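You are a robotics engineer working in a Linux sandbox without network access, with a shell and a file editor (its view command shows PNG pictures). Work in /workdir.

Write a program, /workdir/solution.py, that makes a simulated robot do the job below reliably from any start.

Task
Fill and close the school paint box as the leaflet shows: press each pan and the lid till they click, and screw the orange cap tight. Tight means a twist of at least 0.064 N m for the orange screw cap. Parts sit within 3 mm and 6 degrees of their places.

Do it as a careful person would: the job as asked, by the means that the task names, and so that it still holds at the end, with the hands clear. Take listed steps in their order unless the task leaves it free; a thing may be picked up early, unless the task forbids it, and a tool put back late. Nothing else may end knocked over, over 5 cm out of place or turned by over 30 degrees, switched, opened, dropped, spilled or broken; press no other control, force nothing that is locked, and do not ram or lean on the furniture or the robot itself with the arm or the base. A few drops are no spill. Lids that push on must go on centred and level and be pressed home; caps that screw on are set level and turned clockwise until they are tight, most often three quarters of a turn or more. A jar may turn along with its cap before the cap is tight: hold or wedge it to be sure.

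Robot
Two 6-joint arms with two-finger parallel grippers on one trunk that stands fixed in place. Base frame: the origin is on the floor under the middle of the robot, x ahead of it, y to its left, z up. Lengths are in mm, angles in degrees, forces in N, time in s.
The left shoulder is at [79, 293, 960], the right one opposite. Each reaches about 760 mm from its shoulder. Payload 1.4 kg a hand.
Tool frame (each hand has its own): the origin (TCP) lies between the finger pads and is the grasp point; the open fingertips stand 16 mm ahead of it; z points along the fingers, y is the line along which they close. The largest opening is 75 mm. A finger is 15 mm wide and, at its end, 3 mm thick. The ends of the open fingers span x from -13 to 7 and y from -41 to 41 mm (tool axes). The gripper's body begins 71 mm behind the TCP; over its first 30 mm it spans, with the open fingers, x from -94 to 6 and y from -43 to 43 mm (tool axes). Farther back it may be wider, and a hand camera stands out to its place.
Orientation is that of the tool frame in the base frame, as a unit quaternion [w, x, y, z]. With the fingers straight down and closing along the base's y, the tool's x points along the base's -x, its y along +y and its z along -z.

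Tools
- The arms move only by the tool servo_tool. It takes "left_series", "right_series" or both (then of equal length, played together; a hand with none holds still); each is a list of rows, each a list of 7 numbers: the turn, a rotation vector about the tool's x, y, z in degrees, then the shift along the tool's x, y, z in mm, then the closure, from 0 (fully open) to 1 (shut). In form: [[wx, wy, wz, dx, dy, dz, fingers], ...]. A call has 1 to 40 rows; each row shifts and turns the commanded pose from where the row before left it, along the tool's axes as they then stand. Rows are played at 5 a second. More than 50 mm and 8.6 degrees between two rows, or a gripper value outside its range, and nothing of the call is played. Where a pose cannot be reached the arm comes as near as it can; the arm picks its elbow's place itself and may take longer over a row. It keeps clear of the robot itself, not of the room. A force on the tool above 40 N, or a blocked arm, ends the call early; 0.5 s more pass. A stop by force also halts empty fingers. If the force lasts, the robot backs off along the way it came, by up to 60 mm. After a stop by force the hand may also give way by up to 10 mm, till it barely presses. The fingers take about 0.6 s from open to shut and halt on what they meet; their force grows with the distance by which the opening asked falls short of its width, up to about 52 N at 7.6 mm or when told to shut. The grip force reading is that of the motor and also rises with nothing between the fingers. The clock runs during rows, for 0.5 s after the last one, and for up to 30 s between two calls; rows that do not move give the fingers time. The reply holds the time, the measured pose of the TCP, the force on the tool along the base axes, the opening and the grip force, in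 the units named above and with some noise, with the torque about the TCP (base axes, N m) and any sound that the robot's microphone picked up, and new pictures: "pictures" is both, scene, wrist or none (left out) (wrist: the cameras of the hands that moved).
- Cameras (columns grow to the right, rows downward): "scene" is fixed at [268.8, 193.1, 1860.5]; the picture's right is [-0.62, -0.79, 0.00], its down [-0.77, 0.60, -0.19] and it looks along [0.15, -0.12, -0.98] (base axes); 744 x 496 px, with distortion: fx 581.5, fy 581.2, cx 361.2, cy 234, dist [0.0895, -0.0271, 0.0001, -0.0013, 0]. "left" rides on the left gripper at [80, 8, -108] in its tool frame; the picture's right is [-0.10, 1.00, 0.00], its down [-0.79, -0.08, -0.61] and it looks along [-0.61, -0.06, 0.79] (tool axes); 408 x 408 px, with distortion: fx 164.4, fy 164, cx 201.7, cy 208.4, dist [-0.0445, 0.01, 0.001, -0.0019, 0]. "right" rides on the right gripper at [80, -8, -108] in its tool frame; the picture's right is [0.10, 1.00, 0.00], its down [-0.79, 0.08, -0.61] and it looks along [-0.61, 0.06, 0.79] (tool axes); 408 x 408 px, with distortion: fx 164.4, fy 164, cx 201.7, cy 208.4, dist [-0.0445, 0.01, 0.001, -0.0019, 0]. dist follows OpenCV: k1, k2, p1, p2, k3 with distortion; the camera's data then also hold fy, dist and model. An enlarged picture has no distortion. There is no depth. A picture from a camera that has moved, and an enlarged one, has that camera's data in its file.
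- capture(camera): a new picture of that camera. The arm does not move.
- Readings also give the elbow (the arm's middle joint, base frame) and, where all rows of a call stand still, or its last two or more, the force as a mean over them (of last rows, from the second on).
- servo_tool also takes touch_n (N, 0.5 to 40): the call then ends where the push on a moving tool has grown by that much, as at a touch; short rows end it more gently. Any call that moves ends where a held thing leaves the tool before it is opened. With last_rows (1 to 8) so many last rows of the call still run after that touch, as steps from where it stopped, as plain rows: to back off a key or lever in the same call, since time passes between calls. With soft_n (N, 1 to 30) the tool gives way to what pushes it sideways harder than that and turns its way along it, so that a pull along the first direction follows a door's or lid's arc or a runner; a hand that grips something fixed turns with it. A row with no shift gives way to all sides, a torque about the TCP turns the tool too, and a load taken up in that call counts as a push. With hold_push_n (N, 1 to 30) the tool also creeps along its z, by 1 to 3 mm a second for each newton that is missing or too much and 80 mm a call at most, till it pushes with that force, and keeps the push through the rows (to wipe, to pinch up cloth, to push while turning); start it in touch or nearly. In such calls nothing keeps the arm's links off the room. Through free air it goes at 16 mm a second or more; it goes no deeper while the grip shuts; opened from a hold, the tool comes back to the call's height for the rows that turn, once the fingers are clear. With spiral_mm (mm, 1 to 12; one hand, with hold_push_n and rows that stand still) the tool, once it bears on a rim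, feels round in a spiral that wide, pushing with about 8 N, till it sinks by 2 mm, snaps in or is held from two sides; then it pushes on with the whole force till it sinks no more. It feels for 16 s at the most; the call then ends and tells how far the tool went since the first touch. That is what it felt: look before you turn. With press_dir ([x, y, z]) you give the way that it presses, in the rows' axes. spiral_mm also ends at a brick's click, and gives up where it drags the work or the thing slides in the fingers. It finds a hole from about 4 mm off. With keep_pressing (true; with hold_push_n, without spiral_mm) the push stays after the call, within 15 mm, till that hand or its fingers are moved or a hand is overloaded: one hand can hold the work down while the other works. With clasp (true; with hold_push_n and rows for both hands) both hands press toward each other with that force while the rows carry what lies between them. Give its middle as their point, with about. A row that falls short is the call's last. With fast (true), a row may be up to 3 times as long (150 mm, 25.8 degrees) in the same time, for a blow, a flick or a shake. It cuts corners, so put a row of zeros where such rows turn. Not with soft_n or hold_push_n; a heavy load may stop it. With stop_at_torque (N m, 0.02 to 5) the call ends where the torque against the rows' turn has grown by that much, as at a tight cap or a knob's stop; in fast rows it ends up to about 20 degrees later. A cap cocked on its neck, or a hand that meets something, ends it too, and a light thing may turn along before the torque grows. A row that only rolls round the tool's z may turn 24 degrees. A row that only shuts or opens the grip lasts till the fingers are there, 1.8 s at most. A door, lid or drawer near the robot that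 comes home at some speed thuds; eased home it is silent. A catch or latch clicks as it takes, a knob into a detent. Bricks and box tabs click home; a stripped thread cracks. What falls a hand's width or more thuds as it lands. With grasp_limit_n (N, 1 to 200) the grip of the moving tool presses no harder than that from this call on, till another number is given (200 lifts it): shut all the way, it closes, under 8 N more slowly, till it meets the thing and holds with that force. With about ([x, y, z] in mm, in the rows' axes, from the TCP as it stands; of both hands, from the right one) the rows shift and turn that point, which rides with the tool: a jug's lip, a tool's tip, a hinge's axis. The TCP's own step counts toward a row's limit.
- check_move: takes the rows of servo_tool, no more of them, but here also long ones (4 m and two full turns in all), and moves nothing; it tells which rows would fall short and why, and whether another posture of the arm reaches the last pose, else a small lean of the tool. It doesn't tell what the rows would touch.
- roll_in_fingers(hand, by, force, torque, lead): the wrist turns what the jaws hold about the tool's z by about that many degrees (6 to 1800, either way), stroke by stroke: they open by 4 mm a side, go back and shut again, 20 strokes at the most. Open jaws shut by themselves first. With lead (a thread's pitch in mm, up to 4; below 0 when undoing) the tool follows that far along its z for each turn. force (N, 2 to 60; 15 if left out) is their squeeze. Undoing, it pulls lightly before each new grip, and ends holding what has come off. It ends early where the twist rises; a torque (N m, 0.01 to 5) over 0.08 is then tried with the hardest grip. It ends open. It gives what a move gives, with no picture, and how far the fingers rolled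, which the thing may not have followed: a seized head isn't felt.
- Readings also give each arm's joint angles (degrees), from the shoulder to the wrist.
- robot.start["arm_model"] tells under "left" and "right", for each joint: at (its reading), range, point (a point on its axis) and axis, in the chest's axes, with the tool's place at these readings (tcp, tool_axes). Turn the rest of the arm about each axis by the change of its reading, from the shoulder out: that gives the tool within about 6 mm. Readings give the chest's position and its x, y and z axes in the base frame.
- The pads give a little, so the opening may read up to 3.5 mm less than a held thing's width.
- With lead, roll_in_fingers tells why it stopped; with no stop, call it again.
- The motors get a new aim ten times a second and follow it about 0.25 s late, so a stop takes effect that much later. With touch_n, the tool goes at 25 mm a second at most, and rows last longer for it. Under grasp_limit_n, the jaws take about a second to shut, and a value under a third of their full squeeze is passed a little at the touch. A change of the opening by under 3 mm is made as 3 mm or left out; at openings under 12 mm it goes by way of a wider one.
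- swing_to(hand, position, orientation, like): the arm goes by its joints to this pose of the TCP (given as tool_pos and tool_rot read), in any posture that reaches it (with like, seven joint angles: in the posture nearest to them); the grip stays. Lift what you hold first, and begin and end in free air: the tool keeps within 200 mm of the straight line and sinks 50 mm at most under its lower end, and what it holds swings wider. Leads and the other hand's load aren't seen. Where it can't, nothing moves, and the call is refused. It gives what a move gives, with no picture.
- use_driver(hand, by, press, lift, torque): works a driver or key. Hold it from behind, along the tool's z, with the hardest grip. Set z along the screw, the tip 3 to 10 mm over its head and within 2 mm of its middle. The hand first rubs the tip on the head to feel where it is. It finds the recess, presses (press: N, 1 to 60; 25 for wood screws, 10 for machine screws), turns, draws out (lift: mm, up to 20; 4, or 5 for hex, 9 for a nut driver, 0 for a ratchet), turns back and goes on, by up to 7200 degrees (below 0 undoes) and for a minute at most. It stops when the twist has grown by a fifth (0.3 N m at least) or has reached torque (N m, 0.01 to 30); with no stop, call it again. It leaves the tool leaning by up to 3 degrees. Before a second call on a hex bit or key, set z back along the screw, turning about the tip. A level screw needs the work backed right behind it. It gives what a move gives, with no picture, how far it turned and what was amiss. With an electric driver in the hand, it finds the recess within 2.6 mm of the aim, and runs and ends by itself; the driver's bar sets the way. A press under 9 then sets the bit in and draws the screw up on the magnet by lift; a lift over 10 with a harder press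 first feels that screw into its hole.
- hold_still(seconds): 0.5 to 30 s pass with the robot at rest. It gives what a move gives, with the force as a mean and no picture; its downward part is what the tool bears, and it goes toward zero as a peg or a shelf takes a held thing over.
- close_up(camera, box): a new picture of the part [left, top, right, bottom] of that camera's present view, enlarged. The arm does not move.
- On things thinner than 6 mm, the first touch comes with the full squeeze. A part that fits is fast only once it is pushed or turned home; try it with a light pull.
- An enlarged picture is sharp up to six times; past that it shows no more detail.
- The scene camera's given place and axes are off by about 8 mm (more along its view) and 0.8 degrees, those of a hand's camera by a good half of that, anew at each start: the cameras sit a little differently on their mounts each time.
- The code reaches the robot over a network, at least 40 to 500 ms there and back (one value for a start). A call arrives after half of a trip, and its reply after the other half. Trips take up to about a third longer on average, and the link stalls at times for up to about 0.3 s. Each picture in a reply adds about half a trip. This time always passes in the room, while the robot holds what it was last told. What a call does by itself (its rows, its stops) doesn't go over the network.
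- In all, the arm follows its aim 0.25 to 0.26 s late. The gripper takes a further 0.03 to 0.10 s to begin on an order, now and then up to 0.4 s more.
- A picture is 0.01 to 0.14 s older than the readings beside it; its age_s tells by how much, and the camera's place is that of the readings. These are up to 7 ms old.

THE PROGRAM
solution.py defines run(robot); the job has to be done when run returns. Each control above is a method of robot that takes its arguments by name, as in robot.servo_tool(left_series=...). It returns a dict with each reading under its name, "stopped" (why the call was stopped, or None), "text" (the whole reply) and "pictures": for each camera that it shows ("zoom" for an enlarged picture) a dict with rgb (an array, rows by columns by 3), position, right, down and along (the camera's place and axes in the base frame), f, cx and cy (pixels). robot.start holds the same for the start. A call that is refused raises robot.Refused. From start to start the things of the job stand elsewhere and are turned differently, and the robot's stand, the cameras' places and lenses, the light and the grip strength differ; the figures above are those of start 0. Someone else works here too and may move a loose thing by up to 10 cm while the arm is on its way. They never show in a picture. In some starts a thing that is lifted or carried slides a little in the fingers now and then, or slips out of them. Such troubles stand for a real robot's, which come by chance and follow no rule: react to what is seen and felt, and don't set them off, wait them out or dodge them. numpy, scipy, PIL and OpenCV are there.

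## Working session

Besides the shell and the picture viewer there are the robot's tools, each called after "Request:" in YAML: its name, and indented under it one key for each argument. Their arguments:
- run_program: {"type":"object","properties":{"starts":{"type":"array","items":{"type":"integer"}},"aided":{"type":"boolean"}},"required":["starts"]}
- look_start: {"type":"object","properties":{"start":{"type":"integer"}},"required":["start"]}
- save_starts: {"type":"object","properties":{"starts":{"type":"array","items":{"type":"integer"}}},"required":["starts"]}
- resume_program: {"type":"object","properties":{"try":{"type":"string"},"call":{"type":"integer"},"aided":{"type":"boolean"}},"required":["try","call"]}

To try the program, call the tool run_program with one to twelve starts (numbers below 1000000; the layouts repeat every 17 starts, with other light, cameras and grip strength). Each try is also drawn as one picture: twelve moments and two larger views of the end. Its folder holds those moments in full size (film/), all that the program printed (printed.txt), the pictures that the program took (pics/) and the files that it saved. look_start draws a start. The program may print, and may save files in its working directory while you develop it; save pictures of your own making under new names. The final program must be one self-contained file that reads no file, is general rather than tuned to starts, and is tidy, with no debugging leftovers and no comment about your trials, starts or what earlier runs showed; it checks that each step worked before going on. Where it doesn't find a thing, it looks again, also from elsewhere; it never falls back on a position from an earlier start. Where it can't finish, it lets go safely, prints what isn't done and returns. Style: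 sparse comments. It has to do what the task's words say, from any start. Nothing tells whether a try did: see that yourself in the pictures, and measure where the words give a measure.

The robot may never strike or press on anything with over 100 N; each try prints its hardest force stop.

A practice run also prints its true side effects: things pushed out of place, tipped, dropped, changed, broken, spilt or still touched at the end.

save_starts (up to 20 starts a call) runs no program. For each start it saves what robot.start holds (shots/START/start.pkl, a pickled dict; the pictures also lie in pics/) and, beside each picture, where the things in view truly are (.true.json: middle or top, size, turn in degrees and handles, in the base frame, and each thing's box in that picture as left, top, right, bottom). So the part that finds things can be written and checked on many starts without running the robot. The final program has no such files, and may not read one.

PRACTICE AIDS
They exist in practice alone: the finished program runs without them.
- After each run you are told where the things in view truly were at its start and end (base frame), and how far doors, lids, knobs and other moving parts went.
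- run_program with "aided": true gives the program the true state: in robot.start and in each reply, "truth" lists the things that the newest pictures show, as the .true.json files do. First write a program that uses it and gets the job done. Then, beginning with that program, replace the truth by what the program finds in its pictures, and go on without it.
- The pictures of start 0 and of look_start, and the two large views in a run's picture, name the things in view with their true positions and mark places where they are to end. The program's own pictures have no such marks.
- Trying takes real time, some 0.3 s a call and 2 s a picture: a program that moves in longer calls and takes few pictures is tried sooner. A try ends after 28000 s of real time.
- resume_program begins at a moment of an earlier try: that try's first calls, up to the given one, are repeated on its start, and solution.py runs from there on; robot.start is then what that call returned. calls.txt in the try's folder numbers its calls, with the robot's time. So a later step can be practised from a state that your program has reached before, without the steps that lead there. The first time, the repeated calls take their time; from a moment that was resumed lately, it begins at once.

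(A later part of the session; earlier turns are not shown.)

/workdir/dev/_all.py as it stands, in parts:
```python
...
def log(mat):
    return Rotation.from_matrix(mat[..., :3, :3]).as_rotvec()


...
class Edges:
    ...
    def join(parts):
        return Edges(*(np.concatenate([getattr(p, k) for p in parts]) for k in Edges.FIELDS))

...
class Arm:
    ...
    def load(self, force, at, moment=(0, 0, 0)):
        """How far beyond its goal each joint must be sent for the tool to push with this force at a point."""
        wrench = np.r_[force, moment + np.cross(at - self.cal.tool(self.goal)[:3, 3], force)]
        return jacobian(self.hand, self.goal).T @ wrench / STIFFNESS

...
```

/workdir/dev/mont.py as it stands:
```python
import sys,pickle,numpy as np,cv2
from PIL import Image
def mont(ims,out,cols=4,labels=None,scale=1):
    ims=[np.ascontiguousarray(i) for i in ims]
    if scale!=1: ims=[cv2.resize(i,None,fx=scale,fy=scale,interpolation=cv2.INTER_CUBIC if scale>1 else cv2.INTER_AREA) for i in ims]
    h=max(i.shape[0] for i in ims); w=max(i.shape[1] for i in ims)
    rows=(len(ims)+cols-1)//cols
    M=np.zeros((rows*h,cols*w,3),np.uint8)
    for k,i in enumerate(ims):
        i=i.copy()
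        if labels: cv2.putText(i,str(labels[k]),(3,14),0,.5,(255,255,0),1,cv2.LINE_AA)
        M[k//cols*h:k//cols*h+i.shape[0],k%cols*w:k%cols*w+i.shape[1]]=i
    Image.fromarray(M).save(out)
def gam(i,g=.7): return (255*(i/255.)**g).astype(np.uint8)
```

```bash
cd /workdir && cat src/50_arm* src/55_grasp* dev/build.py
```

```text
# ---------------------------------------------------------------- one arm

STIFFNESS = np.array([80e3, 80e3, 80e3, 10e3, 10e3, 10e3])  # N mm per radian
JOINT_LOW, JOINT_HIGH = np.array([[-100, -25, 25, -76, -75, -113], [100, 100, 160, 76, 75, 113]]) * DEG
STRETCH = 505.0


def camera_pose(pic):
    axes = Rotation.from_matrix(np.transpose([pic["right"], pic["down"], pic["along"]]))
    return pose(axes.as_matrix(), pic["position"])


def between(a, b, shares):
    step, shares = gap(a, b), np.asarray(shares)[:, None]
    return pose(Rotation.from_rotvec(shares * step[3:]).as_matrix() @ a[:3, :3], a[:3, 3] + shares * step[:3])


class Arm:
    """Moves and looks with one arm. Poses given to it are true ones, in the box's frame."""

    def __init__(self, robot, hand, box):
        self.robot, self.hand = robot, hand
        self.note(robot.start)
        self.aim, self.asked = self.read, self.opening
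        self.goal, self.trim, self.adrift = self.q, np.zeros(6), True
        self.cal = Calibration(hand, box, inv(self.read) @ camera_pose(robot.start["pictures"][hand]))

    def note(self, reply):
        w, x, y, z = reply[self.hand + "_tool_rot"]
        self.read = pose(Rotation.from_quat([x, y, z, w]).as_matrix(), reply[self.hand + "_tool_pos"])
        self.q = joints(self.hand, self.read)[0]
        self.opening = reply[self.hand + "_gripper_width"]
        self.reply = reply

    @property
    def tool(self):
        return self.cal.tool(self.q)

    def room(self, tool):
        """Joint readings for tool poses, and the margin to the arm's limits (mm or degrees; below 0: out of reach)."""
        q, stretch = self.cal.joints(tool)
        return q, np.minimum(np.minimum(q - JOINT_LOW, JOINT_HIGH - q).min(-1) / DEG, STRETCH - stretch)

    def play(self, qs, opening=None, **options):
        """Runs through these joint commands, one a row. Returns why the run was stopped, or None."""
        self.asked = self.asked if opening is None else opening
        closure, aims, last = float(np.clip(1 - self.asked / OPEN, 0, 1)), [], self.aim
        for aim in chain(self.hand, np.asarray(qs))[0]:
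            step = gap(last, aim)
            n = int(max(norm(step[:3]) / 48, norm(step[3:]) / (8.4 * DEG))) + 1
            aims += list(between(last, aim, np.arange(1, n + 1) / n))
            last = aim
        self.heard = ""
        for first in range(0, len(aims), 40):
            part = np.array(aims[first:first + 40])
            steps = inv(np.r_[[self.aim], part[:-1]]) @ part
            rows = np.c_[log(steps) / DEG, steps[:, :3, 3], np.full(len(part), closure)].round(5)
            self.note(self.robot.servo_tool(**{self.hand + "_series": rows.tolist()}, **options))
            self.aim = part[-1]
            self.heard += self.reply["text"]
            if self.reply["stopped"] or "out of reach" in self.reply["text"]:
                self.aim, self.goal, self.trim, self.adrift = self.read, self.q, np.zeros(6), True
                return self.reply["stopped"] or "out of reach"
        return None

    def anchor(self):
        """Sets the commanded pose outright: at the start and after a stop it is known only roughly."""
        x, y, z, w = Rotation.from_matrix(self.read[:3, :3]).as_quat().tolist()
        self.aim, self.goal, self.trim, self.adrift = self.read, self.q, np.zeros(6), False
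        self.note(self.robot.swing_to(hand=self.hand, position=self.aim[:3, 3].tolist(), orientation=[w, x, y, z],
                                      like=self.reply[self.hand + "_joint angles"]))

    def follow(self, qs, opening=None, rest=1, **options):
        self.goal = qs[-1]
        return self.play(np.r_[qs, [qs[-1]] * rest].reshape(-1, 6) + self.trim if rest else qs + self.trim,
                         opening, **options)

    def line(self, start, end, pace):
        step = gap(start, end)
        n = int(max(norm(step[:3]) / pace, norm(step[3:]) / (7 * DEG))) + 1
        return self.cal.joints(between(start, end, np.arange(1, n + 1) / n))[0]

    def slide(self, *tools, pace=20, **options):
        """Goes straight from pose to pose, by pace mm a row."""
        stops = (self.cal.tool(self.goal),) + tools
        return self.follow(np.concatenate([self.line(a, b, pace) for a, b in zip(stops, stops[1:])]), **options)

    def settle(self, within=0.7, tries=3):
        """Makes up for what the soft joints fall short of their goal."""
        for _ in range(tries):
            miss = gap(self.tool, self.cal.tool(self.goal))
            if norm(miss[:3]) < within and norm(miss[3:]) < 0.8 * DEG:
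                break
            self.trim = self.trim + 0.8 * (self.goal - self.q)
            self.follow([self.goal])

    def nudge(self, step):
        """Adds a small step to all commands that follow."""
        tool = self.cal.tool(self.goal)
        self.trim = self.trim + self.cal.joints(moved(tool, step))[0] - self.cal.joints(tool)[0]

    def load(self, force, at, moment=(0, 0, 0)):
        """How far beyond its goal each joint must be sent for the tool to push with this force at a point."""
        wrench = np.r_[force, moment + np.cross(at - self.cal.tool(self.goal)[:3, 3], force)]
        return jacobian(self.hand, self.goal).T @ wrench / STIFFNESS

    def grip(self, opening, rows=1, **options):
        return self.play([joints(self.hand, self.aim)[0]] * rows, opening, **options)

    def look(self, points=None, margin=0.0):
        """An enlarged picture that holds the points, or the whole view."""
        lens, box = self.robot.start["pictures"][self.hand], np.array([0, 0, 408, 408])
        if points is not None:
            local = apply(inv(self.cal.camera(self.q)), np.reshape(points, (-1, 3)))
            depth = np.maximum(local[:, 2:], 20)
            flat = np.clip(local[:, :2] / depth, -1.5, 1.5)
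            uv = flat * (1 + lens["dist"][0] * (flat ** 2).sum(1, keepdims=True)) * lens["f"] + (lens["cx"], lens["cy"])
            pad = margin * lens["f"] / depth * (1 + (flat ** 2).sum(1, keepdims=True))
            low, high = np.clip((uv - pad).min(0), 0, 408), np.clip((uv + pad).max(0), 0, 408)
            half = np.clip((high - low).max() / 2, 34, 204)
            middle = np.clip((low + high) / 2, half, 408 - half)
            box = np.r_[middle - half, middle + half]
        pic = self.robot.close_up(camera=self.hand, box=[int(b) for b in box])["pictures"]["zoom"]
        q = joints(self.hand, camera_pose(pic) @ inv(self.cal.seat))[0]
        view = View(pic, self.cal.camera(q))
        view.q, view.arm, view.tool, view.opening = q, self, self.cal.tool(q), self.opening
        view.block_fingers(view.tool, self.opening)
        return view

    def travel(self, tool, terrain, carried=None, opening=None, above=35.0, **options):
        """Goes by the joints to a pose in free air, raising the shoulder to stay above everything on the way."""
        if self.adrift:
            self.anchor()
        end = self.cal.joints(tool)[0]
        rough = self.cal.tool(self.goal + np.linspace(0, 1, 30)[:, None] * (end - self.goal))
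        steps = gap(rough[:-1], rough[1:])
        n = int(np.maximum(norm(steps[:, :3]) / 40, norm(steps[:, 3:]) / (8 * DEG)).sum()) + 2
        qs = self.goal + np.linspace(0, 1, n + 1)[:, None] * (end - self.goal)
        points = hand_points(max(self.asked, opening or 0))
        points = points if carried is None else np.r_[points, carried]
        swept = apply(self.cal.tool(qs), points)
        clear = terrain.clearance(swept)
        way = np.r_[0, np.cumsum(norm(np.diff(swept, axis=0)).max(1))]
        wanted = np.minimum(above, np.minimum(clear[0] + 0.5 * way, clear[-1] + 0.5 * (way[-1] - way)))
        lift = np.maximum(wanted - clear, 0)
        lift[1:-1] = np.maximum(lift, 0.6 * ndimage.maximum_filter1d(lift, 3))[1:-1]
        qs[:, 1] -= lift / np.maximum(norm(chain(self.hand, qs)[0][:, :2, 3] - arm_root(self.hand)[:2]) - 60, 120)
        self.trim = np.zeros(6)
        return self.follow(qs[1:], opening, **options)

    def vantages(self, target, distance, terrain, slant=20.0, above=25.0):
        """Tool poses that have the target in the picture, slant degrees off the fingers' direction."""
        yaw, tilt = np.meshgrid(np.arange(-135, 136, 15), np.arange(-30, 46, 7.5))
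        turns = facing(yaw.ravel(), tilt.ravel())
        spot = self.cal.seat[:3, 3] + distance * (rot(Y, -slant * DEG) @ Z)
        tools = pose(turns, target - turns @ spot)
        q, margin = self.room(tools)
        good = (margin > 0) & (terrain.clearance(apply(tools, hand_points(self.asked))) > above)
        sight = unit(target - (tools @ self.cal.seat)[:, :3, 3])
        return tools[good], sight[good], abs(q - self.goal).max(-1)[good] / DEG

    def find_fingers(self):
        """Learns the camera's seat from the open fingers in its picture."""
        mount = self.cal.mount()
        view = self.look(apply(self.tool, finger_sections(OPEN)[:, :3].reshape(-1, 3)), 6)
        view.cam, view.clear[2:-2, 2:-2] = mount, 1
        shift = carry_over(view.eye, np.zeros(3))
        outline = finger_outline(OPEN)
        fit = Fit(lambda *_: outline, [view], np.eye(4), shift @ np.diag(sigmas(5, 0.4) ** 2) @ shift.T,
                  (8, 6, 4, 3, 2, 1, 0.7, 0.5))
        if fit.share > 0.65:
            self.cal.add_mount(inv(fit.pose) @ mount, shift.T @ fit.info @ shift / 2)
        return fit.share > 0.65

    def find_box(self, view, model, learn=True):
        """Corrects the view's camera pose by the box in it. Returns whether the box was found."""
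        shift = carry_over(view.eye, np.zeros(3))
        doubt = shift @ self.cal.doubt(view.q) @ shift.T
        size = np.sqrt(np.trace(doubt[:3, :3]))
        starts = box_guesses(view, 60, 2.0) if size > 6 else [np.eye(4)]
        reaches = (10, 8, 6, 4, 2, 1, 1) if size > 2.5 else (3, 2, 1, 1)
        fits = [Fit(model, [view], start, 4 * doubt, reaches, np.eye(4)) for start in starts]
        fit = view.fit = max(fits, key=lambda f: f.support, default=None)
        if fit is None or fit.share < 0.75 or fit.support < 40:
            return False
        shift = carry_over(view.eye, fit.pose[:3, 3])
        view.cam = inv(fit.pose) @ view.cam
        if learn:
            self.cal.add_camera(view.q, view.cam, shift.T @ fit.info @ shift)
        view.tool = view.cam @ inv(self.cal.mount())
        return True


# ---------------------------------------------------------------- ways to hold a part

PAD = np.array([(x, 0, z) for z in np.arange(TIP - 0.5, 3, -1.0) for x in np.arange(-16, 6, 1.0)
                if np.interp(-z, -FINGER[:, 0], FINGER[:, 1]) < x < 5])
NIP = np.array([0, 0, TIP - 4.5])
TURN_STEP = 7.5


class Grasps:
    """Tool poses in a part's frame that pinch its body, with the width held and a cost for a poor hold."""

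    def __init__(self, shape):
        body, rows = shape.pieces[0], []
        for axis, width, flat in body.faces():
            close, u, v = np.roll(np.eye(3), -axis, 0)
            spots = [0 * X] + [way * k for way in (u, v, -u, -v) for k in abs(way) @ flat - np.arange(1, 8, 1.5) if k > 1]
            sides = (1,) if (shape.turns @ close @ close).min() < -0.99 else (1, -1)
            for side, angle in itertools.product(sides, np.arange(0, 360, TURN_STEP) * DEG):
                ahead = rot(close, angle) @ u
                turn = np.c_[np.cross(side * close, ahead), side * close, ahead]
                for spot in spots + [-ahead * k for k in (-3, 2)]:
                    pad = (PAD - NIP) @ turn.T + spot
                    touch = np.clip((flat - abs(pad)).min(1) / 2 + 0.5, 0, 1)
                    middle = touch @ pad / max(touch.sum(), 1)
                    cost = 3 * max(0, 1 - touch.sum() / min(90, 2 * (flat @ u) * (flat @ v))) + norm(middle[:2]) / 8
                    if cost < 2.6:
                        rows.append((pose(turn, body.centre + spot - turn @ NIP), width, cost))
        self.tools, self.widths, self.costs = map(np.array, zip(*rows))
import glob,sys
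s=''.join(open(f).read() for f in sorted(glob.glob('/workdir/src/[0-9]*.py')))
for f in sys.argv[1:]: s+='\n\n'+open(f).read()
open('/workdir/solution.py','w').write(s); compile(s,'solution.py','exec'); print(len(s.split('\n')),'lines')
```

```bash
cd /workdir && cat dev/xbase.py dev/lib.py dev/s1.py
```

```text
import pickle,time
np.set_printoptions(precision=2,suppress=True,linewidth=200)
LOG=[]
def dg(s): return np.r_[s[:3],s[3:]/DEG]
def keep(v,tag,**kw):
    LOG.append(dict(tag=tag,rgb=v.pic['rgb'],f=v.f,centre=v.centre,cam=v.cam,tool=v.tool,opening=v.opening,hand=v.arm.hand,**kw)); return v
_init=View.__init__
def _i(self,pic,cam): _init(self,pic,cam); self.pic=pic
View.__init__=_i
def save(): pickle.dump(LOG,open('log.pkl','wb'))
def extra(r): return [l for l in r['text'].split('\n') if not l.startswith(('time','left_','right_','chest','left joints','right joints'))]
box_model=lambda v,T: BOX_EDGES
def boot(robot,views=((0,0),(50,-10),(-50,-10),(0,30))):
    T={t['name']:t for t in robot.start['truth']}
    O=np.array(T['paint brush']['centre'])+[75,-280,-12]
    arms={h:Arm(robot,h,pose(None,O)) for h in HANDS}
    ter=Terrain(); ter.add(corners((-250,-600,0),(160,600,35))); ter.add(corners((155,-200,0),(260,200,150))); ter=ter.widened(10)
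    def park(a): a.travel(inv(a.cal.box)@pose(facing(SIDE[a.hand]*40,10),(230,SIDE[a.hand]*500,900)),ter)
    for a in arms.values(): park(a); a.find_fingers()
    for a in arms.values():
        for yaw,tilt in views:
            tools,sight,far=a.vantages(np.zeros(3),230,ter,15)
            k=np.argmin(norm(log(tools[:,:3,:3]@facing(yaw-SIDE[a.hand]*25,tilt).T)))
            a.travel(tools[k],ter)
            v=a.look(corners((-60,-110,10),(60,110,10)),5); ok=a.find_box(v,box_model); ok or (print('box not found',v.fit.share),keep(v,'boot',edges=BOX_EDGES.points))
        park(a)
    return T,O,arms,ter,park
_play=Arm.play
def _p(self,qs,opening=None,**o):
    r=_play(self,qs,opening,**o)
    ex=[l for l in self.heard.split('\n') if not l.startswith(('time','left_','right_','chest','left joints','right joints'))]
    if r or 'heard' in self.heard: print('  !!',self.hand,[e[:70] for e in ex])
    return r
Arm.play=_p
PANS="white yellow orange red pink purple blue teal green brown grey black".split()
def box_terrain():
    t=Terrain(); t.add(corners((*BOARD[0],0),(*BOARD[1],0))); t.add(corners((155,-200,0),(260,200,250)))
    t.add(corners((-75,-120,0),(75,120,10)))
    for sx in(-1,1):
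        t.add(corners((sx*72,-120,0),(sx*75,120,12))); t.add(corners((-75,sx*117,0),(75,sx*120,12)))
    for c,s,k in box_tops():
        if k>0: t.add(corners(np.r_[c[:2]-s/2,0],np.r_[c[:2]+s/2,c[2]]))
    return t
def tpose(t,O): return pose(rot(Z,t['yaw']*DEG),np.array(t['centre'])-O+[0,0,.5])

def feas(a,G,T,ter,extra):
    tools=T@G.tools; cost=np.full(len(tools),np.inf)
    k=np.where(tools[:,2,2]<-.45)[0]; q,m=a.room(tools[k]); k,m=k[m>0],m[m>0]
    for w in np.unique(G.widths[k]):
        s=G.widths[k]==w; c=ter.clearance(apply(tools[k[s]],hand_points(w+extra)))
        cost[k[s]]=np.where(c>1,np.exp(-(c-1)/1.5)*2+np.exp(-m[s]/5)*2+(1+tools[k[s],2,2])*2,np.inf)
    return cost
def up(T,h): return moved(T,Z*h)
def F(a): return np.array(a.reply[a.hand+'_wrist_force'])
def direct(a,sh,P,goal,t,t2=None):
    G=Grasps(sh); c0=np.array([feas(a,G,P@pose(s),t.widened(3),12) for s in sh.turns]); c1=np.array([feas(a,G,goal@pose(s),t2 or t,3) for s in sh.turns])
    c=c0.min(0)+c1.min(0)+G.costs; k=c.argmin(); g=G.tools[k]; goal=goal@pose(sh.turns[c1[:,k].argmin()])
    print('==',sh.name,a.hand,'w',G.widths[k],'cost',round(c[k],2),round(G.costs[k],2),'tilt',round(np.arccos(-(goal@g)[2,2])/DEG),'g',g[:3,3],'t',a.reply['time'])
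    assert np.isfinite(c[k])
    return P@pose(sh.turns[c0[:,k].argmin()]),g,G.widths[k],goal
def pick(a,sh,P,g,w,t,force=30,rad=32):
    a.travel(up(P@g,30),t.widened(8),opening=w+12)
    for tag,h in (('pre',12),('near',0)):
        v=keep(a.look(apply(P,sh.corners),8),tag)
        f=Fit(sh.edges,[v],P,sigmas((5,5,1.5),(1,1,5)),(6,4,3,2,1,.7)); print(' ',tag,round(f.share,2),dg(gap(P,f.pose)),'miss',dg(gap(a.tool,a.cal.tool(a.goal))))
        P=f.pose; a.slide(up(P@g,h),pace=10); a.settle()
    a.grip(0,grasp_limit_n=force); H=inv(a.tool)@P; print('  grip',a.opening,a.reply[a.hand+'_gripper_force'])
    a.slide(up(a.cal.tool(a.goal),35)); return inhand(a,sh,H,'hand')
def inhand(a,sh,H,tag,sd=sigmas(2,4)):
    v=keep(a.look(apply(a.tool@H,sh.corners),6),tag); v.cam=a.cal.mount()
    f=Fit(sh.edges,[v],H,sd,(4,3,2,1,.7)); print(' ',tag,round(f.share,2),f.count,dg(gap(H,f.pose)),'sd',np.sqrt(np.diag(f.spread))[:3]); LOG[-1]['edges']=sh.edges(v,f.pose).placed(v.tool@f.pose).points; return f.pose
def where(a,sh,H,goal,tag,placed=(),rad=75):
    def model(v,Tb):
        e=BOX_EDGES; hid=sh.hides(v.tool@H,v.eye,e.points)
        for s,p in placed: hid|=s.hides(p,v.eye,e.points)
        return e[~hid]
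    v=a.look(goal[:3,3],rad); ok=a.find_box(v,model); keep(v,tag,edges=np.r_[model(v,0).points,sh.edges(v,v.tool@H).placed(v.tool@H).points])
    e=gap(v.tool@H,goal); print(' ',tag,ok,round(v.fit.share,2),v.fit.count,'corr',dg(gap(a.tool,v.tool))[:3],'err',dg(e),'F',F(a)); return v,e
def wobble(a,depth,radius,rows=12,twist=0):
    T=a.cal.tool(a.goal); k=np.arange(1,rows+1); r=radius*np.minimum(1,(rows-k)/2)
    ts=np.array([moved(T,[ri*np.cos(1.6*i),ri*np.sin(1.6*i),-depth*i/rows,0,0,twist*DEG*ri/radius*np.sin(1.1*i)]) for i,ri in zip(k,r)])
    return a.follow(a.cal.joints(ts)[0])
def release(a,w):
    a.goal=a.q; a.trim=a.load(-1.5*Z,a.tool[:3,3]); a.follow([a.goal],rest=0); a.grip(w,2); print('  open',a.opening); a.trim=0*a.trim; a.slide(up(a.cal.tool(a.goal),30),pace=10)
def put(a,sh,H,goal,w,t,drop,placed=(),force=3,rad=75):
    a.travel(up(goal,25)@inv(H),t.widened(8),apply(H,sh.corners),above=20)
    H=inhand(a,sh,H,'hand2',sigmas(1,2)); where(a,sh,H,goal,'high',placed,rad)
    a.slide(up(goal,drop+3)@inv(H),pace=10); a.settle()
    for it in range(3):
        v,e=where(a,sh,H,goal,'low',placed,rad)
        if norm(e[:2])<.7: break
        a.nudge(.7*gap(v.tool,up(goal,drop+3)@inv(H))); a.follow([a.goal])
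    wobble(a,drop+3+force*2,1.2,14,.6); H=inhand(a,sh,H,'hand3'); where(a,sh,H,goal,'in',placed,rad); return H
def stash(name,**kw):
    for a in kw['arms'].values(): a.robot0=a.robot; a.robot=None
    st={h:{k:(v.__dict__ if k=='cal' else v) for k,v in a.__dict__.items() if k not in('robot0','reply')} for h,a in kw['arms'].items()}
    lens={h:{k:v for k,v in p.items() if k!='rgb'} for h,p in a.robot0.start['pictures'].items()}
    pickle.dump((st,lens,{k:v for k,v in kw.items() if k!='arms'}),open(name,'wb'))
    for a in kw['arms'].values(): a.robot=a.robot0
    print('stash at',a.robot.hold_still(seconds=.5)['time'])
def unstash(robot,name):
    st,lens,kw=pickle.load(open(name,'rb')); arms={}; robot.start['pictures']=lens
    for h,d in st.items():
        a=arms[h]=Arm.__new__(Arm); a.__dict__.update(d); a.cal=Calibration.__new__(Calibration); a.cal.__dict__.update(d['cal']); a.robot=robot; a.note(robot.start)
    return arms,kw
import pickle,glob,sys,time,os
sys.path.insert(0,'/workdir/dev')
from mont import *
exec(compile(''.join(open(f).read() for f in sorted(glob.glob('/workdir/src/[0-9]*.py'))),'/workdir/dev/_all.py','exec'))
open('/workdir/dev/_all.py','w').write(''.join(open(f).read() for f in sorted(glob.glob('/workdir/src/[0-9]*.py'))))
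np.set_printoptions(precision=2,suppress=True,linewidth=200)
def rtool(r,h):
    q=r[h+'_tool_rot']; return pose(Rotation.from_quat([*q[1:],q[0]]).as_matrix(),r[h+'_tool_pos'])
def pcam(p):
    return pose(Rotation.from_matrix(np.array([p['right'],p['down'],p['along']]).T).as_matrix(),p['position'])
def load(p): return pickle.load(open(p,'rb'))
def draw(view,edges,scale=2,col=(255,0,0),im=None,g=.7):
    if im is None:
        im=gam(view.rgb.clip(0,255),g); im[view.clear<.5]=(im[view.clear<.5]*.7+[0,30,0]).astype('u1')
        im=cv2.resize(im,None,fx=scale,fy=scale,interpolation=cv2.INTER_CUBIC)
    if edges is not None:
      pts=edges.points if hasattr(edges,'points') else edges
      for u in view.pixels(pts)[0]:
        if abs(u).max()<5000: cv2.circle(im,tuple((((u+.5)*scale-.5)*16).round().astype(int).tolist()),16,col,-1,cv2.LINE_AA,4)
    return im
def dg(s): return np.r_[s[:3],s[3:]/DEG]
def lview(l,block=True):
    v=View(dict(rgb=l['rgb'],f=l['f'],cx=l['centre'][0]+.5,cy=l['centre'][1]+.5),l['cam']); v.tool=l['tool']; v.opening=l['opening']; v.raw=l['rgb']
    if block: v.block_fingers(l['tool'],l['opening'])
    return v
from lib import *
from d1 import groups,dims,show
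import d1
def orients(turns):
    flat=turned_up(np.r_[np.eye(3),-np.eye(3)],7.5); allo=np.r_[flat,turned_up(sphere(230),13.33)]
    k=distinct(allo,turns,5*DEG); return allo[k],k<len(flat)
def search(shape,sketch,ors,flat,views,point,flips,reach=7,most=6):
    P=[Patch(v,point) for v in views]; R=[p.scan(sketch,ors,reach) for p in P]
    score=sum(r[0] for r in R)*(1+.08*flat); order=np.argsort(-score); fits=[]
    for i in order[distinct(ors[order],sketch.turns,20*DEG,most)]:
        A=np.concatenate([p.axes for p in P]+[np.eye(3)*.15]); b=np.concatenate([p.axes@r[1][i] for p,r in zip(P,R)]+[np.zeros(3)])
        d=np.linalg.lstsq(A,b,rcond=None)[0]; sh=np.array([(r[1][i]-p.axes.T@p.axes@d)@v.cam[:3,:2] for p,r,v in zip(P,R,views)])
        for fl in flips: fits.append(Fit(shape.edges,views,pose(ors[i]@fl,point+d),sigmas(5,10),(2.5,1.5,1,.7),slack=1.5,shifts=sh))
    return sorted(fits,key=lambda f:.4*f.count-f.support)
if __name__=='__main__':
    t=time.time(); ors,flat=orients(np.array(ANY_WAY_UP)); print(len(ors),flat.sum(),time.time()-t)
    sk=Shape('s',(22,32,15),[Block((21.5,31.5,14.2),1,0,4.5)],ANY_WAY_UP); p0=[22,32,13.5,1.2,19.6,29.6,1.3,.5]; PAN=Pan(p0)
    G=groups(lambda t:'pan' in t); F={}
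    for g in G:
        t=time.time(); fs=search(PAN,sk,ors,flat,g[4],np.array(g[2]['centre'])-g[3],[np.eye(3),rot(X,np.pi)]); F[id(g)]=fs[0]
        print(g[0],g[1],g[2]['tilt'],round(time.time()-t,1),[(round(f.support-.4*f.count),round(f.share,2),int(np.arccos(f.pose[2,2])/DEG)) for f in fs[:4]])
    G=[g for g in G if F[id(g)].share>.6]
    d1.init=lambda s,g:F[id(g)]
    p,F=dims(Pan,p0,G,6)
    mont(show(Pan(p),[G[0],G[3],G[5]],[F[0],F[3],F[5]]),'pics/a.png',4)
```

View /workdir/start0/pics/000_scene.png

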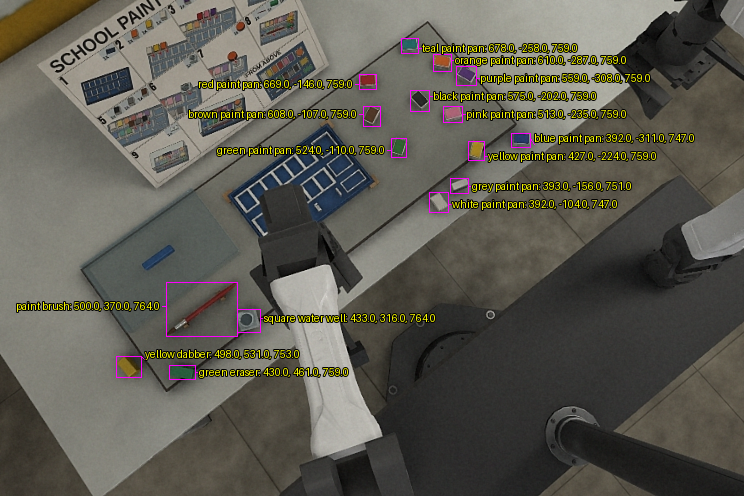

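```bash
cd /workdir && cat dev/x4.py dev/x5.py dev/x6.py dev/mont.py dev/v3.py; ls shots/0 shots/0/pics; python - <<'E'
import json,glob
for s in range(17):
    T={}
    for f in glob.glob(f'shots/{s}/pics/*.true.json'):
        d=json.load(open(f))
        d=d if isinstance(d,list) else d.get('things',d)
        for t in d: T[t['name']]=t
    if s==0: print(list(T), T[list(T)[0]])
E
```

```text
def run(robot):
    T,O,arms,ter0,park=boot(robot,((0,0),(50,-10),(-50,-10),(0,30),(30,20),(-30,20)))
    a=arms['left']; t=box_terrain(); lid=pose(None,(41,287,17.5)); t.add(apply(lid,LID.corners)); tt=t.copy(); tt.add(corners((-250,-600,0),(160,600,30))); tt.add(corners((30,250,0),(50,320,48)))
    v=a.robot.start['pictures']['scene']; rgb=v['rgb'].astype(float); sv=View(v,inv(a.cal.box)@camera_pose(v))
    for tag,p in (('cap',np.array([-115,-25,5.])),('handle',np.array([41,287,41.]))):
        used=[]
        for k in range(4):
            tools,sight,far=a.vantages(p,180,tt.widened(8),20,10); c=sight[:,2]*1.0+far/400
            for u in used: c=c+2*np.exp(-(norm(sight-u)/.5)**2)
            i=np.argmin(c); used.append(sight[i]); a.travel(tools[i],tt); keep(a.look(p,45),tag,truth=None,O=O)
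    P,g,w,goal=direct(a,LID,lid,pose(None,(0,0,5+17.5)),t,(lambda t:(t.add(apply(pose(None,(0,0,22.5)),LID.corners)),t)[1])(t.copy()))
    H=pick(a,LID,P,g,w,tt,50); H=inhand(a,LID,H,'hand')
    a.travel(up(goal,25)@inv(H),box_terrain().widened(8),apply(H,LID.corners),above=20)
    H=inhand(a,LID,H,'hand2'); where(a,LID,H,goal,'high',rad=150)
    a.slide(up(goal,10)@inv(H),pace=10); a.settle()
    for it in range(3):
        v,e=where(a,LID,H,goal,'low',rad=150)
        if norm(e[:2])<.6 and abs(e[5])<.3*DEG: break
        a.nudge(.7*gap(v.tool,up(goal,10)@inv(H))); a.follow([a.goal])
    wobble(a,14,1.2,16,.6); H=inhand(a,LID,H,'hand3'); where(a,LID,H,goal,'in',rad=150)
    base=a.trim.copy()
    for force in (4,8,12,16,20,24,27):
        a.trim=base+a.load(-force*Z,goal[:3,3]); r=a.follow([a.goal]); print('   push',force,F(a),dg(gap(a.tool@H,goal)))
        if r or 'snap' in a.heard: break
    a.trim=base; a.follow([a.goal]); H=inhand(a,LID,H,'hand4'); where(a,LID,H,goal,'pressed',rad=150)
    release(a,w+10); keep(a.look(),'after'); park(a); save()
def run(robot):
    T,O,arms,ter0,park=boot(robot,((0,0),(50,-10),(-50,-10),(0,30),(30,20),(-30,20)))
    a=arms['right']; t=box_terrain(); t.add(apply(pose(None,(41,287,24)),LID.corners)); t.add(apply(tpose(T['green eraser'],O),ERASER.corners))
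    W=tpose(T['square water well'],O); C=pose(None,(-127.5,-2.4,6.5)); tt=t.copy(); tt.add(apply(W,WELL.corners)); tt.add(apply(C,CAP.corners))
    t1=t.copy(); t1.add(apply(C,CAP.corners))
    P,g,w,goal=direct(a,WELL,W,pose(None,(39,-88,17.65)),t1)
    H=pick(a,WELL,P,g,w,tt); H=put(a,WELL,H,goal,w,t1,8); release(a,w+6); placed=[(WELL,goal)]
    t.add(apply(goal,corners((-17,-17,0),(17,17,5.4)))); a=arms['right']
    P,g,w,goal=direct(a,CAP,C,pose(None,(39,-88,30)),t)
    H=pick(a,CAP,P,g,w,tt,15); t.add(apply(placed[0][1],WELL.corners)); H=put(a,CAP,H,goal,w,t,7,placed,2)
    save(); stash('state.pkl',arms=arms,H=H,goal=goal,w=w,W=placed[0][1])
def about(T,c,ang): return pose(None,c)@pose(rot(Z,ang*DEG))@pose(None,-np.asarray(c))@T
def run(robot):
    arms,kw=unstash(robot,'/workdir/runs/014_start15/state.pkl'); a=arms['right']; H,goal,w=kw['H'],kw['goal'],kw['w']
    T0=a.tool; c=(a.tool@H)[:3,3]; a.trim=0*a.trim
    def M(): return np.array(a.reply['right_moment'])
    def snap(tag):
        v=keep(a.look(c,24),tag); f=Fit(CAP.edges,[v],goal,sigmas(2,3),(3,2,1,.7)); print('   cap',round(f.share,2),dg(gap(goal,f.pose)))
    def turn(a0,a1,push,step=8,rest=3):
        angs=np.linspace(a0,a1,int(abs(a1-a0)/step)+2)[1:]; qs=a.cal.joints(np.array([about(T0,c,x) for x in angs]))[0]; out=[]
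        for q in qs: a.goal=q; out.append(q+a.load(-push*Z,c))
        return a.play(out+out[-1:]*rest)
    def yaw(): return round(log((a.tool@inv(T0)))[2]/DEG,1)
    now=0; total=0; a.grip(0,grasp_limit_n=30); snap('0')
    for stroke in range(7):
        while now>-150:
            step=75 if total<400 else 10
            r=turn(now,now-step,4); now-=step; total+=step; print(total,round(yaw()-now,1),'z',round((a.tool@H)[2,3],1),F(a),M(),a.opening)
            if r or M()[2]>.6 or 'heard' in a.heard: snap('end'); save(); return
            if total>900: snap('end'); save(); return
        snap(f's{stroke}')
        turn(now,now,0); a.grip(w+8,2); turn(now,0,0); now=0; a.grip(0)
    save()
import sys,pickle,numpy as np,cv2
from PIL import Image
def mont(ims,out,cols=4,labels=None,scale=1):
    ims=[np.ascontiguousarray(i) for i in ims]
    if scale!=1: ims=[cv2.resize(i,None,fx=scale,fy=scale,interpolation=cv2.INTER_CUBIC if scale>1 else cv2.INTER_AREA) for i in ims]
    h=max(i.shape[0] for i in ims); w=max(i.shape[1] for i in ims)
    rows=(len(ims)+cols-1)//cols
    M=np.zeros((rows*h,cols*w,3),np.uint8)
    for k,i in enumerate(ims):
        i=i.copy()
        if labels: cv2.putText(i,str(labels[k]),(3,14),0,.5,(255,255,0),1,cv2.LINE_AA)
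        M[k//cols*h:k//cols*h+i.shape[0],k%cols*w:k%cols*w+i.shape[1]]=i
    Image.fromarray(M).save(out)
def gam(i,g=.7): return (255*(i/255.)**g).astype(np.uint8)
from lib import *
L=load(sys.argv[1]+'/log.pkl'); a,b=int(sys.argv[2]),int(sys.argv[3])
L=L[a:b]; ims=[]
for l in L:
    v=lview(l); ims.append(draw(v,l.get('edges'),1))
mont(ims,'pics/a.png',4,[l['tag'] for l in L])
shots/0:
pics
start.pkl

shots/0/pics:
000_left.json
000_left.png
000_left.true.json
000_right.json
000_right.png
000_right.true.json
000_scene.json
000_scene.png
000_scene.true.json
['paint brush', 'yellow dabber', 'green eraser', 'square water well', 'white paint pan', 'yellow paint pan', 'orange paint pan', 'red paint pan', 'pink paint pan', 'purple paint pan', 'blue paint pan', 'teal paint pan', 'green paint pan', 'brown paint pan', 'grey paint pan', 'black paint pan'] {'name': 'paint brush', 'centre': [500.0, 370.0, 764.0], 'size': [152.0, 9.0, 9.0], 'yaw': -90.0, 'tilt': 10, 'foot_top_z': [759.0, 770.0], 'box': [252, 190, 316, 200]}
```

```bash
cd /workdir && cat > dev/lay.py <<'E'
import json,glob,numpy as np
def layout(s):
    T={}
    for f in glob.glob(f'/workdir/shots/{s}/pics/*.true.json'):
        d=json.load(open(f))
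        d=d if isinstance(d,list) else d.get('things',d)
        for t in d: T[t['name']]=t
    return T
if __name__=='__main__':
  for s in range(17):
    T=layout(s)
    O=np.array(T['paint brush']['centre'])+[75,-280,-12] if 'paint brush' in T else None
    print(s,'O',O,len(T))
    if O is None: O=np.zeros(3)
    print('   ',' '.join(f"{n.split()[0][:3] if 'pan' in n else n.split()[-1][:4].upper()}({c[0]:.0f},{c[1]:.0f},{c[2]:.0f}{'|%d'%t['tilt'] if t.get('tilt',0)>3 else ''})" for n,t in T.items() for c in [np.array(t['centre'])-O] if n!='paint brush'))
E
python dev/lay.py; cat runs/018*/printed.txt | tail -5; ls runs
```

```text
0 O [575.  90. 752.] 16
    DABB(-77,441,1|90) ERAS(-145,371,7) WELL(-142,226,12) whi(-183,-194,-5) yel(-148,-314,7) ora(35,-377,7) red(94,-236,7) pin(-62,-325,7) pur(-16,-398,7) blu(-183,-401,-5) tea(103,-348,7) gre(-51,-200,7) bro(33,-197,7) gre(-182,-246,-1|90) bla(0,-292,7)
1 O [526. 140. 752.] 16
    DABB(-127,430,3|32) ERAS(-151,-3,7) WELL(-136,267,12) whi(-35,-412,7) yel(-91,-184,7) ora(69,-249,7) red(55,-409,7) pin(101,-410,7) pur(-179,-295,-5) blu(-83,-266,7) tea(-29,-208,7) gre(-179,-397,-1|90) bro(24,-197,7) gre(14,-318,7) bla(-185,-221,-5)
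2 O [576.  40. 752.] 16
    DABB(-77,407,9) ERAS(-152,318,7) WELL(-132,219,12) whi(-11,-413,7) yel(95,-253,7) ora(73,-427,2|30) red(72,-185,7) pin(94,-363,7) pur(-138,-294,7) blu(-135,-212,7) tea(3,-334,7) gre(-185,-348,-5) bro(-70,-264,7) gre(-188,-251,-5) bla(-127,-422,4|37)
3 O [576. -10. 752.] 16
    DABB(-174,302,2|29) ERAS(-93,433,2|19) WELL(120,57,12) whi(6,-178,7) yel(-17,-269,7) ora(67,-376,7) red(-147,-187,7) pin(-177,-313,-5) pur(54,-204,7) blu(54,-275,7) tea(105,-302,7) gre(-100,-217,7) bro(-57,-256,7) gre(-153,-366,7) bla(-51,-179,7)
4 O [476. -10. 752.] 16
    DABB(-79,439,1|90) ERAS(-13,215,7) WELL(-217,223,0|180) whi(-145,-269,7) yel(-99,-272,7) ora(11,-326,7) red(35,-258,7) pin(-188,-400,-5) pur(-110,-179,7) blu(13,-193,7) tea(-8,-413,7) gre(-164,-353,4|52) bro(85,-414,7) gre(-55,-192,7) bla(-173,-182,-5)
5 O [426.  90. 752.] 16
    DABB(-132,137,9) ERAS(-119,63,7) WELL(-175,200,6|23) whi(-188,-233,-5) yel(-63,-326,7) ora(71,-189,7) red(-16,-185,7) pin(8,-313,7) pur(74,-253,7) blu(-189,-290,-5) tea(-85,-413,7) gre(-142,-274,7) bro(-185,-345,-5) gre(-120,-341,7) bla(-24,-380,7)
6 O [576.  90. 752.] 16
    DABB(-150,424,6|26) ERAS(-116,135,7) WELL(-115,282,12) whi(-51,-382,7) yel(-110,-389,7) ora(73,-331,7) red(10,-176,7) pin(-53,-240,7) pur(-4,-308,7) blu(3,-228,7) tea(-154,-325,7) gre(-94,-186,7) bro(86,-192,7) gre(74,-256,7) bla(-152,-247,7)
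7 O [525.  90. 752.] 16
    DABB(7,184,9) ERAS(-134,410,7) WELL(-175,176,6|25) whi(-128,-438,-1|90) yel(-63,-362,7) ora(-137,-210,7) red(21,-198,7) pin(-42,-304,7) pur(69,-299,7) blu(-59,-215,7) tea(39,-345,7) gre(17,-290,7) bro(-15,-398,7) gre(-151,-300,7) bla(-185,-354,-5)
8 O [525.  40. 752.] 16
    DABB(-121,424,6|27) ERAS(-148,197,7) WELL(-118,48,12) whi(11,-386,7) yel(-170,-301,-5) ora(73,-283,7) red(-15,-185,7) pin(98,-375,7) pur(3,-260,7) blu(-93,-286,7) tea(32,-306,7) gre(-182,-241,-5) bro(83,-219,7) gre(-174,-386,-5) bla(-115,-202,7)
9 O [526. -10. 752.] 16
    DABB(-142,401,9) ERAS(54,167,7) WELL(-145,299,12) whi(-8,-411,7) yel(-174,-178,-5) ora(81,-262,7) red(-175,-405,-5) pin(47,-340,7) pur(-80,-206,7) blu(-89,-316,7) tea(-5,-360,7) gre(21,-244,7) bro(99,-186,7) gre(-28,-255,7) bla(-188,-320,-5)
10 O [526. 140. 752.] 16
    DABB(-164,403,6|31) ERAS(-161,269,6|32) WELL(-138,-21,12) whi(-28,-410,7) yel(33,-275,7) ora(105,-195,7) red(-179,-296,-5) pin(64,-400,7) pur(76,-317,7) blu(-178,-175,-5) tea(30,-330,7) gre(-68,-179,7) bro(2,-200,7) gre(-49,-336,7) bla(-155,-358,7)
11 O [575.  90. 752.] 16
    DABB(-164,354,6|28) ERAS(-149,236,7) WELL(-104,167,12) whi(94,-455,-5|180) yel(-67,-307,7) ora(-67,-382,7) red(-165,-244,2|34) pin(77,-318,7) pur(-69,-212,7) blu(-18,-192,7) tea(-177,-397,-1|90) gre(-181,-193,-5) bro(27,-230,7) gre(11,-330,7) bla(-148,-322,7)
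12 O [575.  90. 752.] 16
    DABB(-92,435,3|22) ERAS(-126,350,7) WELL(-222,-69,5|137) whi(76,-273,7) yel(-188,-378,-5) ora(-117,-175,7) red(-185,-181,-5) pin(-77,-320,7) pur(-18,-270,7) blu(-42,-205,7) tea(19,-383,7) gre(-144,-316,7) bro(47,-204,7) gre(-93,-261,7) bla(89,-372,7)
13 O [526. -60. 752.] 16
    DABB(-154,400,9) ERAS(-148,215,7) WELL(115,102,12) whi(-142,-267,7) yel(-184,-191,-5) ora(72,-217,7) red(-25,-396,7) pin(63,-426,3|36) pur(-176,-392,-5) blu(19,-317,7) tea(71,-282,7) gre(58,-373,7) bro(-75,-178,7) gre(-147,-322,7) bla(-42,-311,7)
14 O [575.  40. 752.] 16
    DABB(-133,422,6|39) ERAS(-133,255,7) WELL(-202,343,0|180) whi(96,-287,7) yel(-174,-257,-1|90) ora(-179,-315,-1|90) red(53,-413,7) pin(-38,-321,7) pur(-186,-383,-5) blu(44,-310,7) tea(74,-234,7) gre(-33,-179,7) bro(5,-426,2|27) gre(18,-196,7) bla(-113,-295,7)
15 O [426. -10. 752.] 16
    DABB(-134,386,9) ERAS(-153,176,7) WELL(-154,117,12) whi(-166,-398,3|34) yel(-63,-319,7) ora(95,-227,7) red(-64,-263,7) pin(65,-414,7) pur(-82,-386,7) blu(48,-242,7) tea(104,-309,7) gre(-148,-264,7) bro(28,-177,7) gre(29,-359,7) bla(-172,-339,-5)
16 O [475.  90. 752.] 16
    DABB(-171,372,4|20) ERAS(-125,433,2|18) WELL(-114,238,12) whi(-52,-330,7) yel(103,-360,7) ora(-10,-179,7) red(-137,-176,7) pin(2,-327,7) pur(-74,-190,7) blu(-181,-389,-5) tea(55,-388,7) gre(102,-421,5|38) bro(40,-198,7) gre(-94,-408,7) bla(-152,-336,7)
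650 2.3 z 26.3 [-0.4 -0.1  1.6] [-0.04 -0.01  0.25] 29.1
660 0.6 z 25.0 [-4.  -1.1  2.8] [-0.03 -0.04  0.11] 23.4
  !! right ['stopped in row 3 (right hand): the held thing left the tool; the comma']
670 0.7 z 26.5 [ 0.8  0.4 -0.4] [ 0.02 -0.02  0.  ] 0.0
   cap 0.43 [-0.88 -1.69  0.34  0.06 -0.31  0.  ]
002_start0
003_start0
004_start5
005_start12
005_start20
005_start3
006_start15
007_start13
007_start16
007_start9
008_start11
008_start2
008_start4
009_start15
010_start15
011_start15
012_start15
013_start15
014_start15
015_start15
016_start15
017_start15
018_start15
```

```bash
cd /workdir && python - <<'E'
import sys; sys.path.insert(0,'dev')
from lib import *
ims=[np.array(Image.open(f'shots/{s}/pics/000_scene.png').convert('RGB')) for s in (1,3,5,6,7,9,10,12,14)]
mont(ims,'pics/a.png',3,[1,3,5,6,7,9,10,12,14],0.7)
ims=[np.array(Image.open(f'shots/{s}/pics/000_{h}.png').convert('RGB')) for s,h in ((0,'left'),(0,'right'),(5,'left'),(9,'right'))]
mont(ims,'pics/b.png',4)
for s in range(17):
    st=load(f'shots/{s}/start.pkl'); print(s,st['left_tool_pos'],st['right_tool_pos'],end='; ')
print(load('runs/014_start15/log.pkl')[0]['rgb'].shape)
E
```

```text
0 [348.9, 186.3, 966.0] [275.0, -447.6, 963.2]; 1 [270.6, 448.0, 995.0] [339.6, -199.8, 966.1]; 2 [290.8, 417.3, 967.4] [225.2, -503.5, 965.1]; 3 [282.2, 431.7, 964.6] [236.2, -489.7, 965.5]; 4 [274.0, -4.6, 967.2] [350.2, -287.6, 967.2]; 5 [302.8, 140.7, 966.3] [309.4, -122.8, 966.5]; 6 [315.5, 112.2, 966.1] [259.5, -468.1, 965.7]; 7 [319.9, 91.2, 966.6] [248.8, -477.8, 965.1]; 8 [312.7, 114.9, 966.6] [239.1, -486.4, 1011.8]; 9 [269.1, 48.3, 966.5] [355.4, -257.6, 966.3]; 10 [332.8, 211.7, 966.2] [278.0, -439.6, 964.3]; 11 [300.7, 143.6, 1019.6] [258.9, -467.3, 964.8]; 12 [337.9, 203.3, 966.1] [270.1, -449.4, 1003.0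]; 13 [272.8, 15.1, 966.5] [195.9, -519.5, 998.4]; 14 [258.9, 85.1, 997.7] [254.1, -473.1, 965.1]; 15 [272.6, -22.5, 967.2] [312.8, -300.1, 966.3]; 16 [297.5, 152.7, 966.3] [265.8, -462.0, 964.6]; (408, 408, 3)
```

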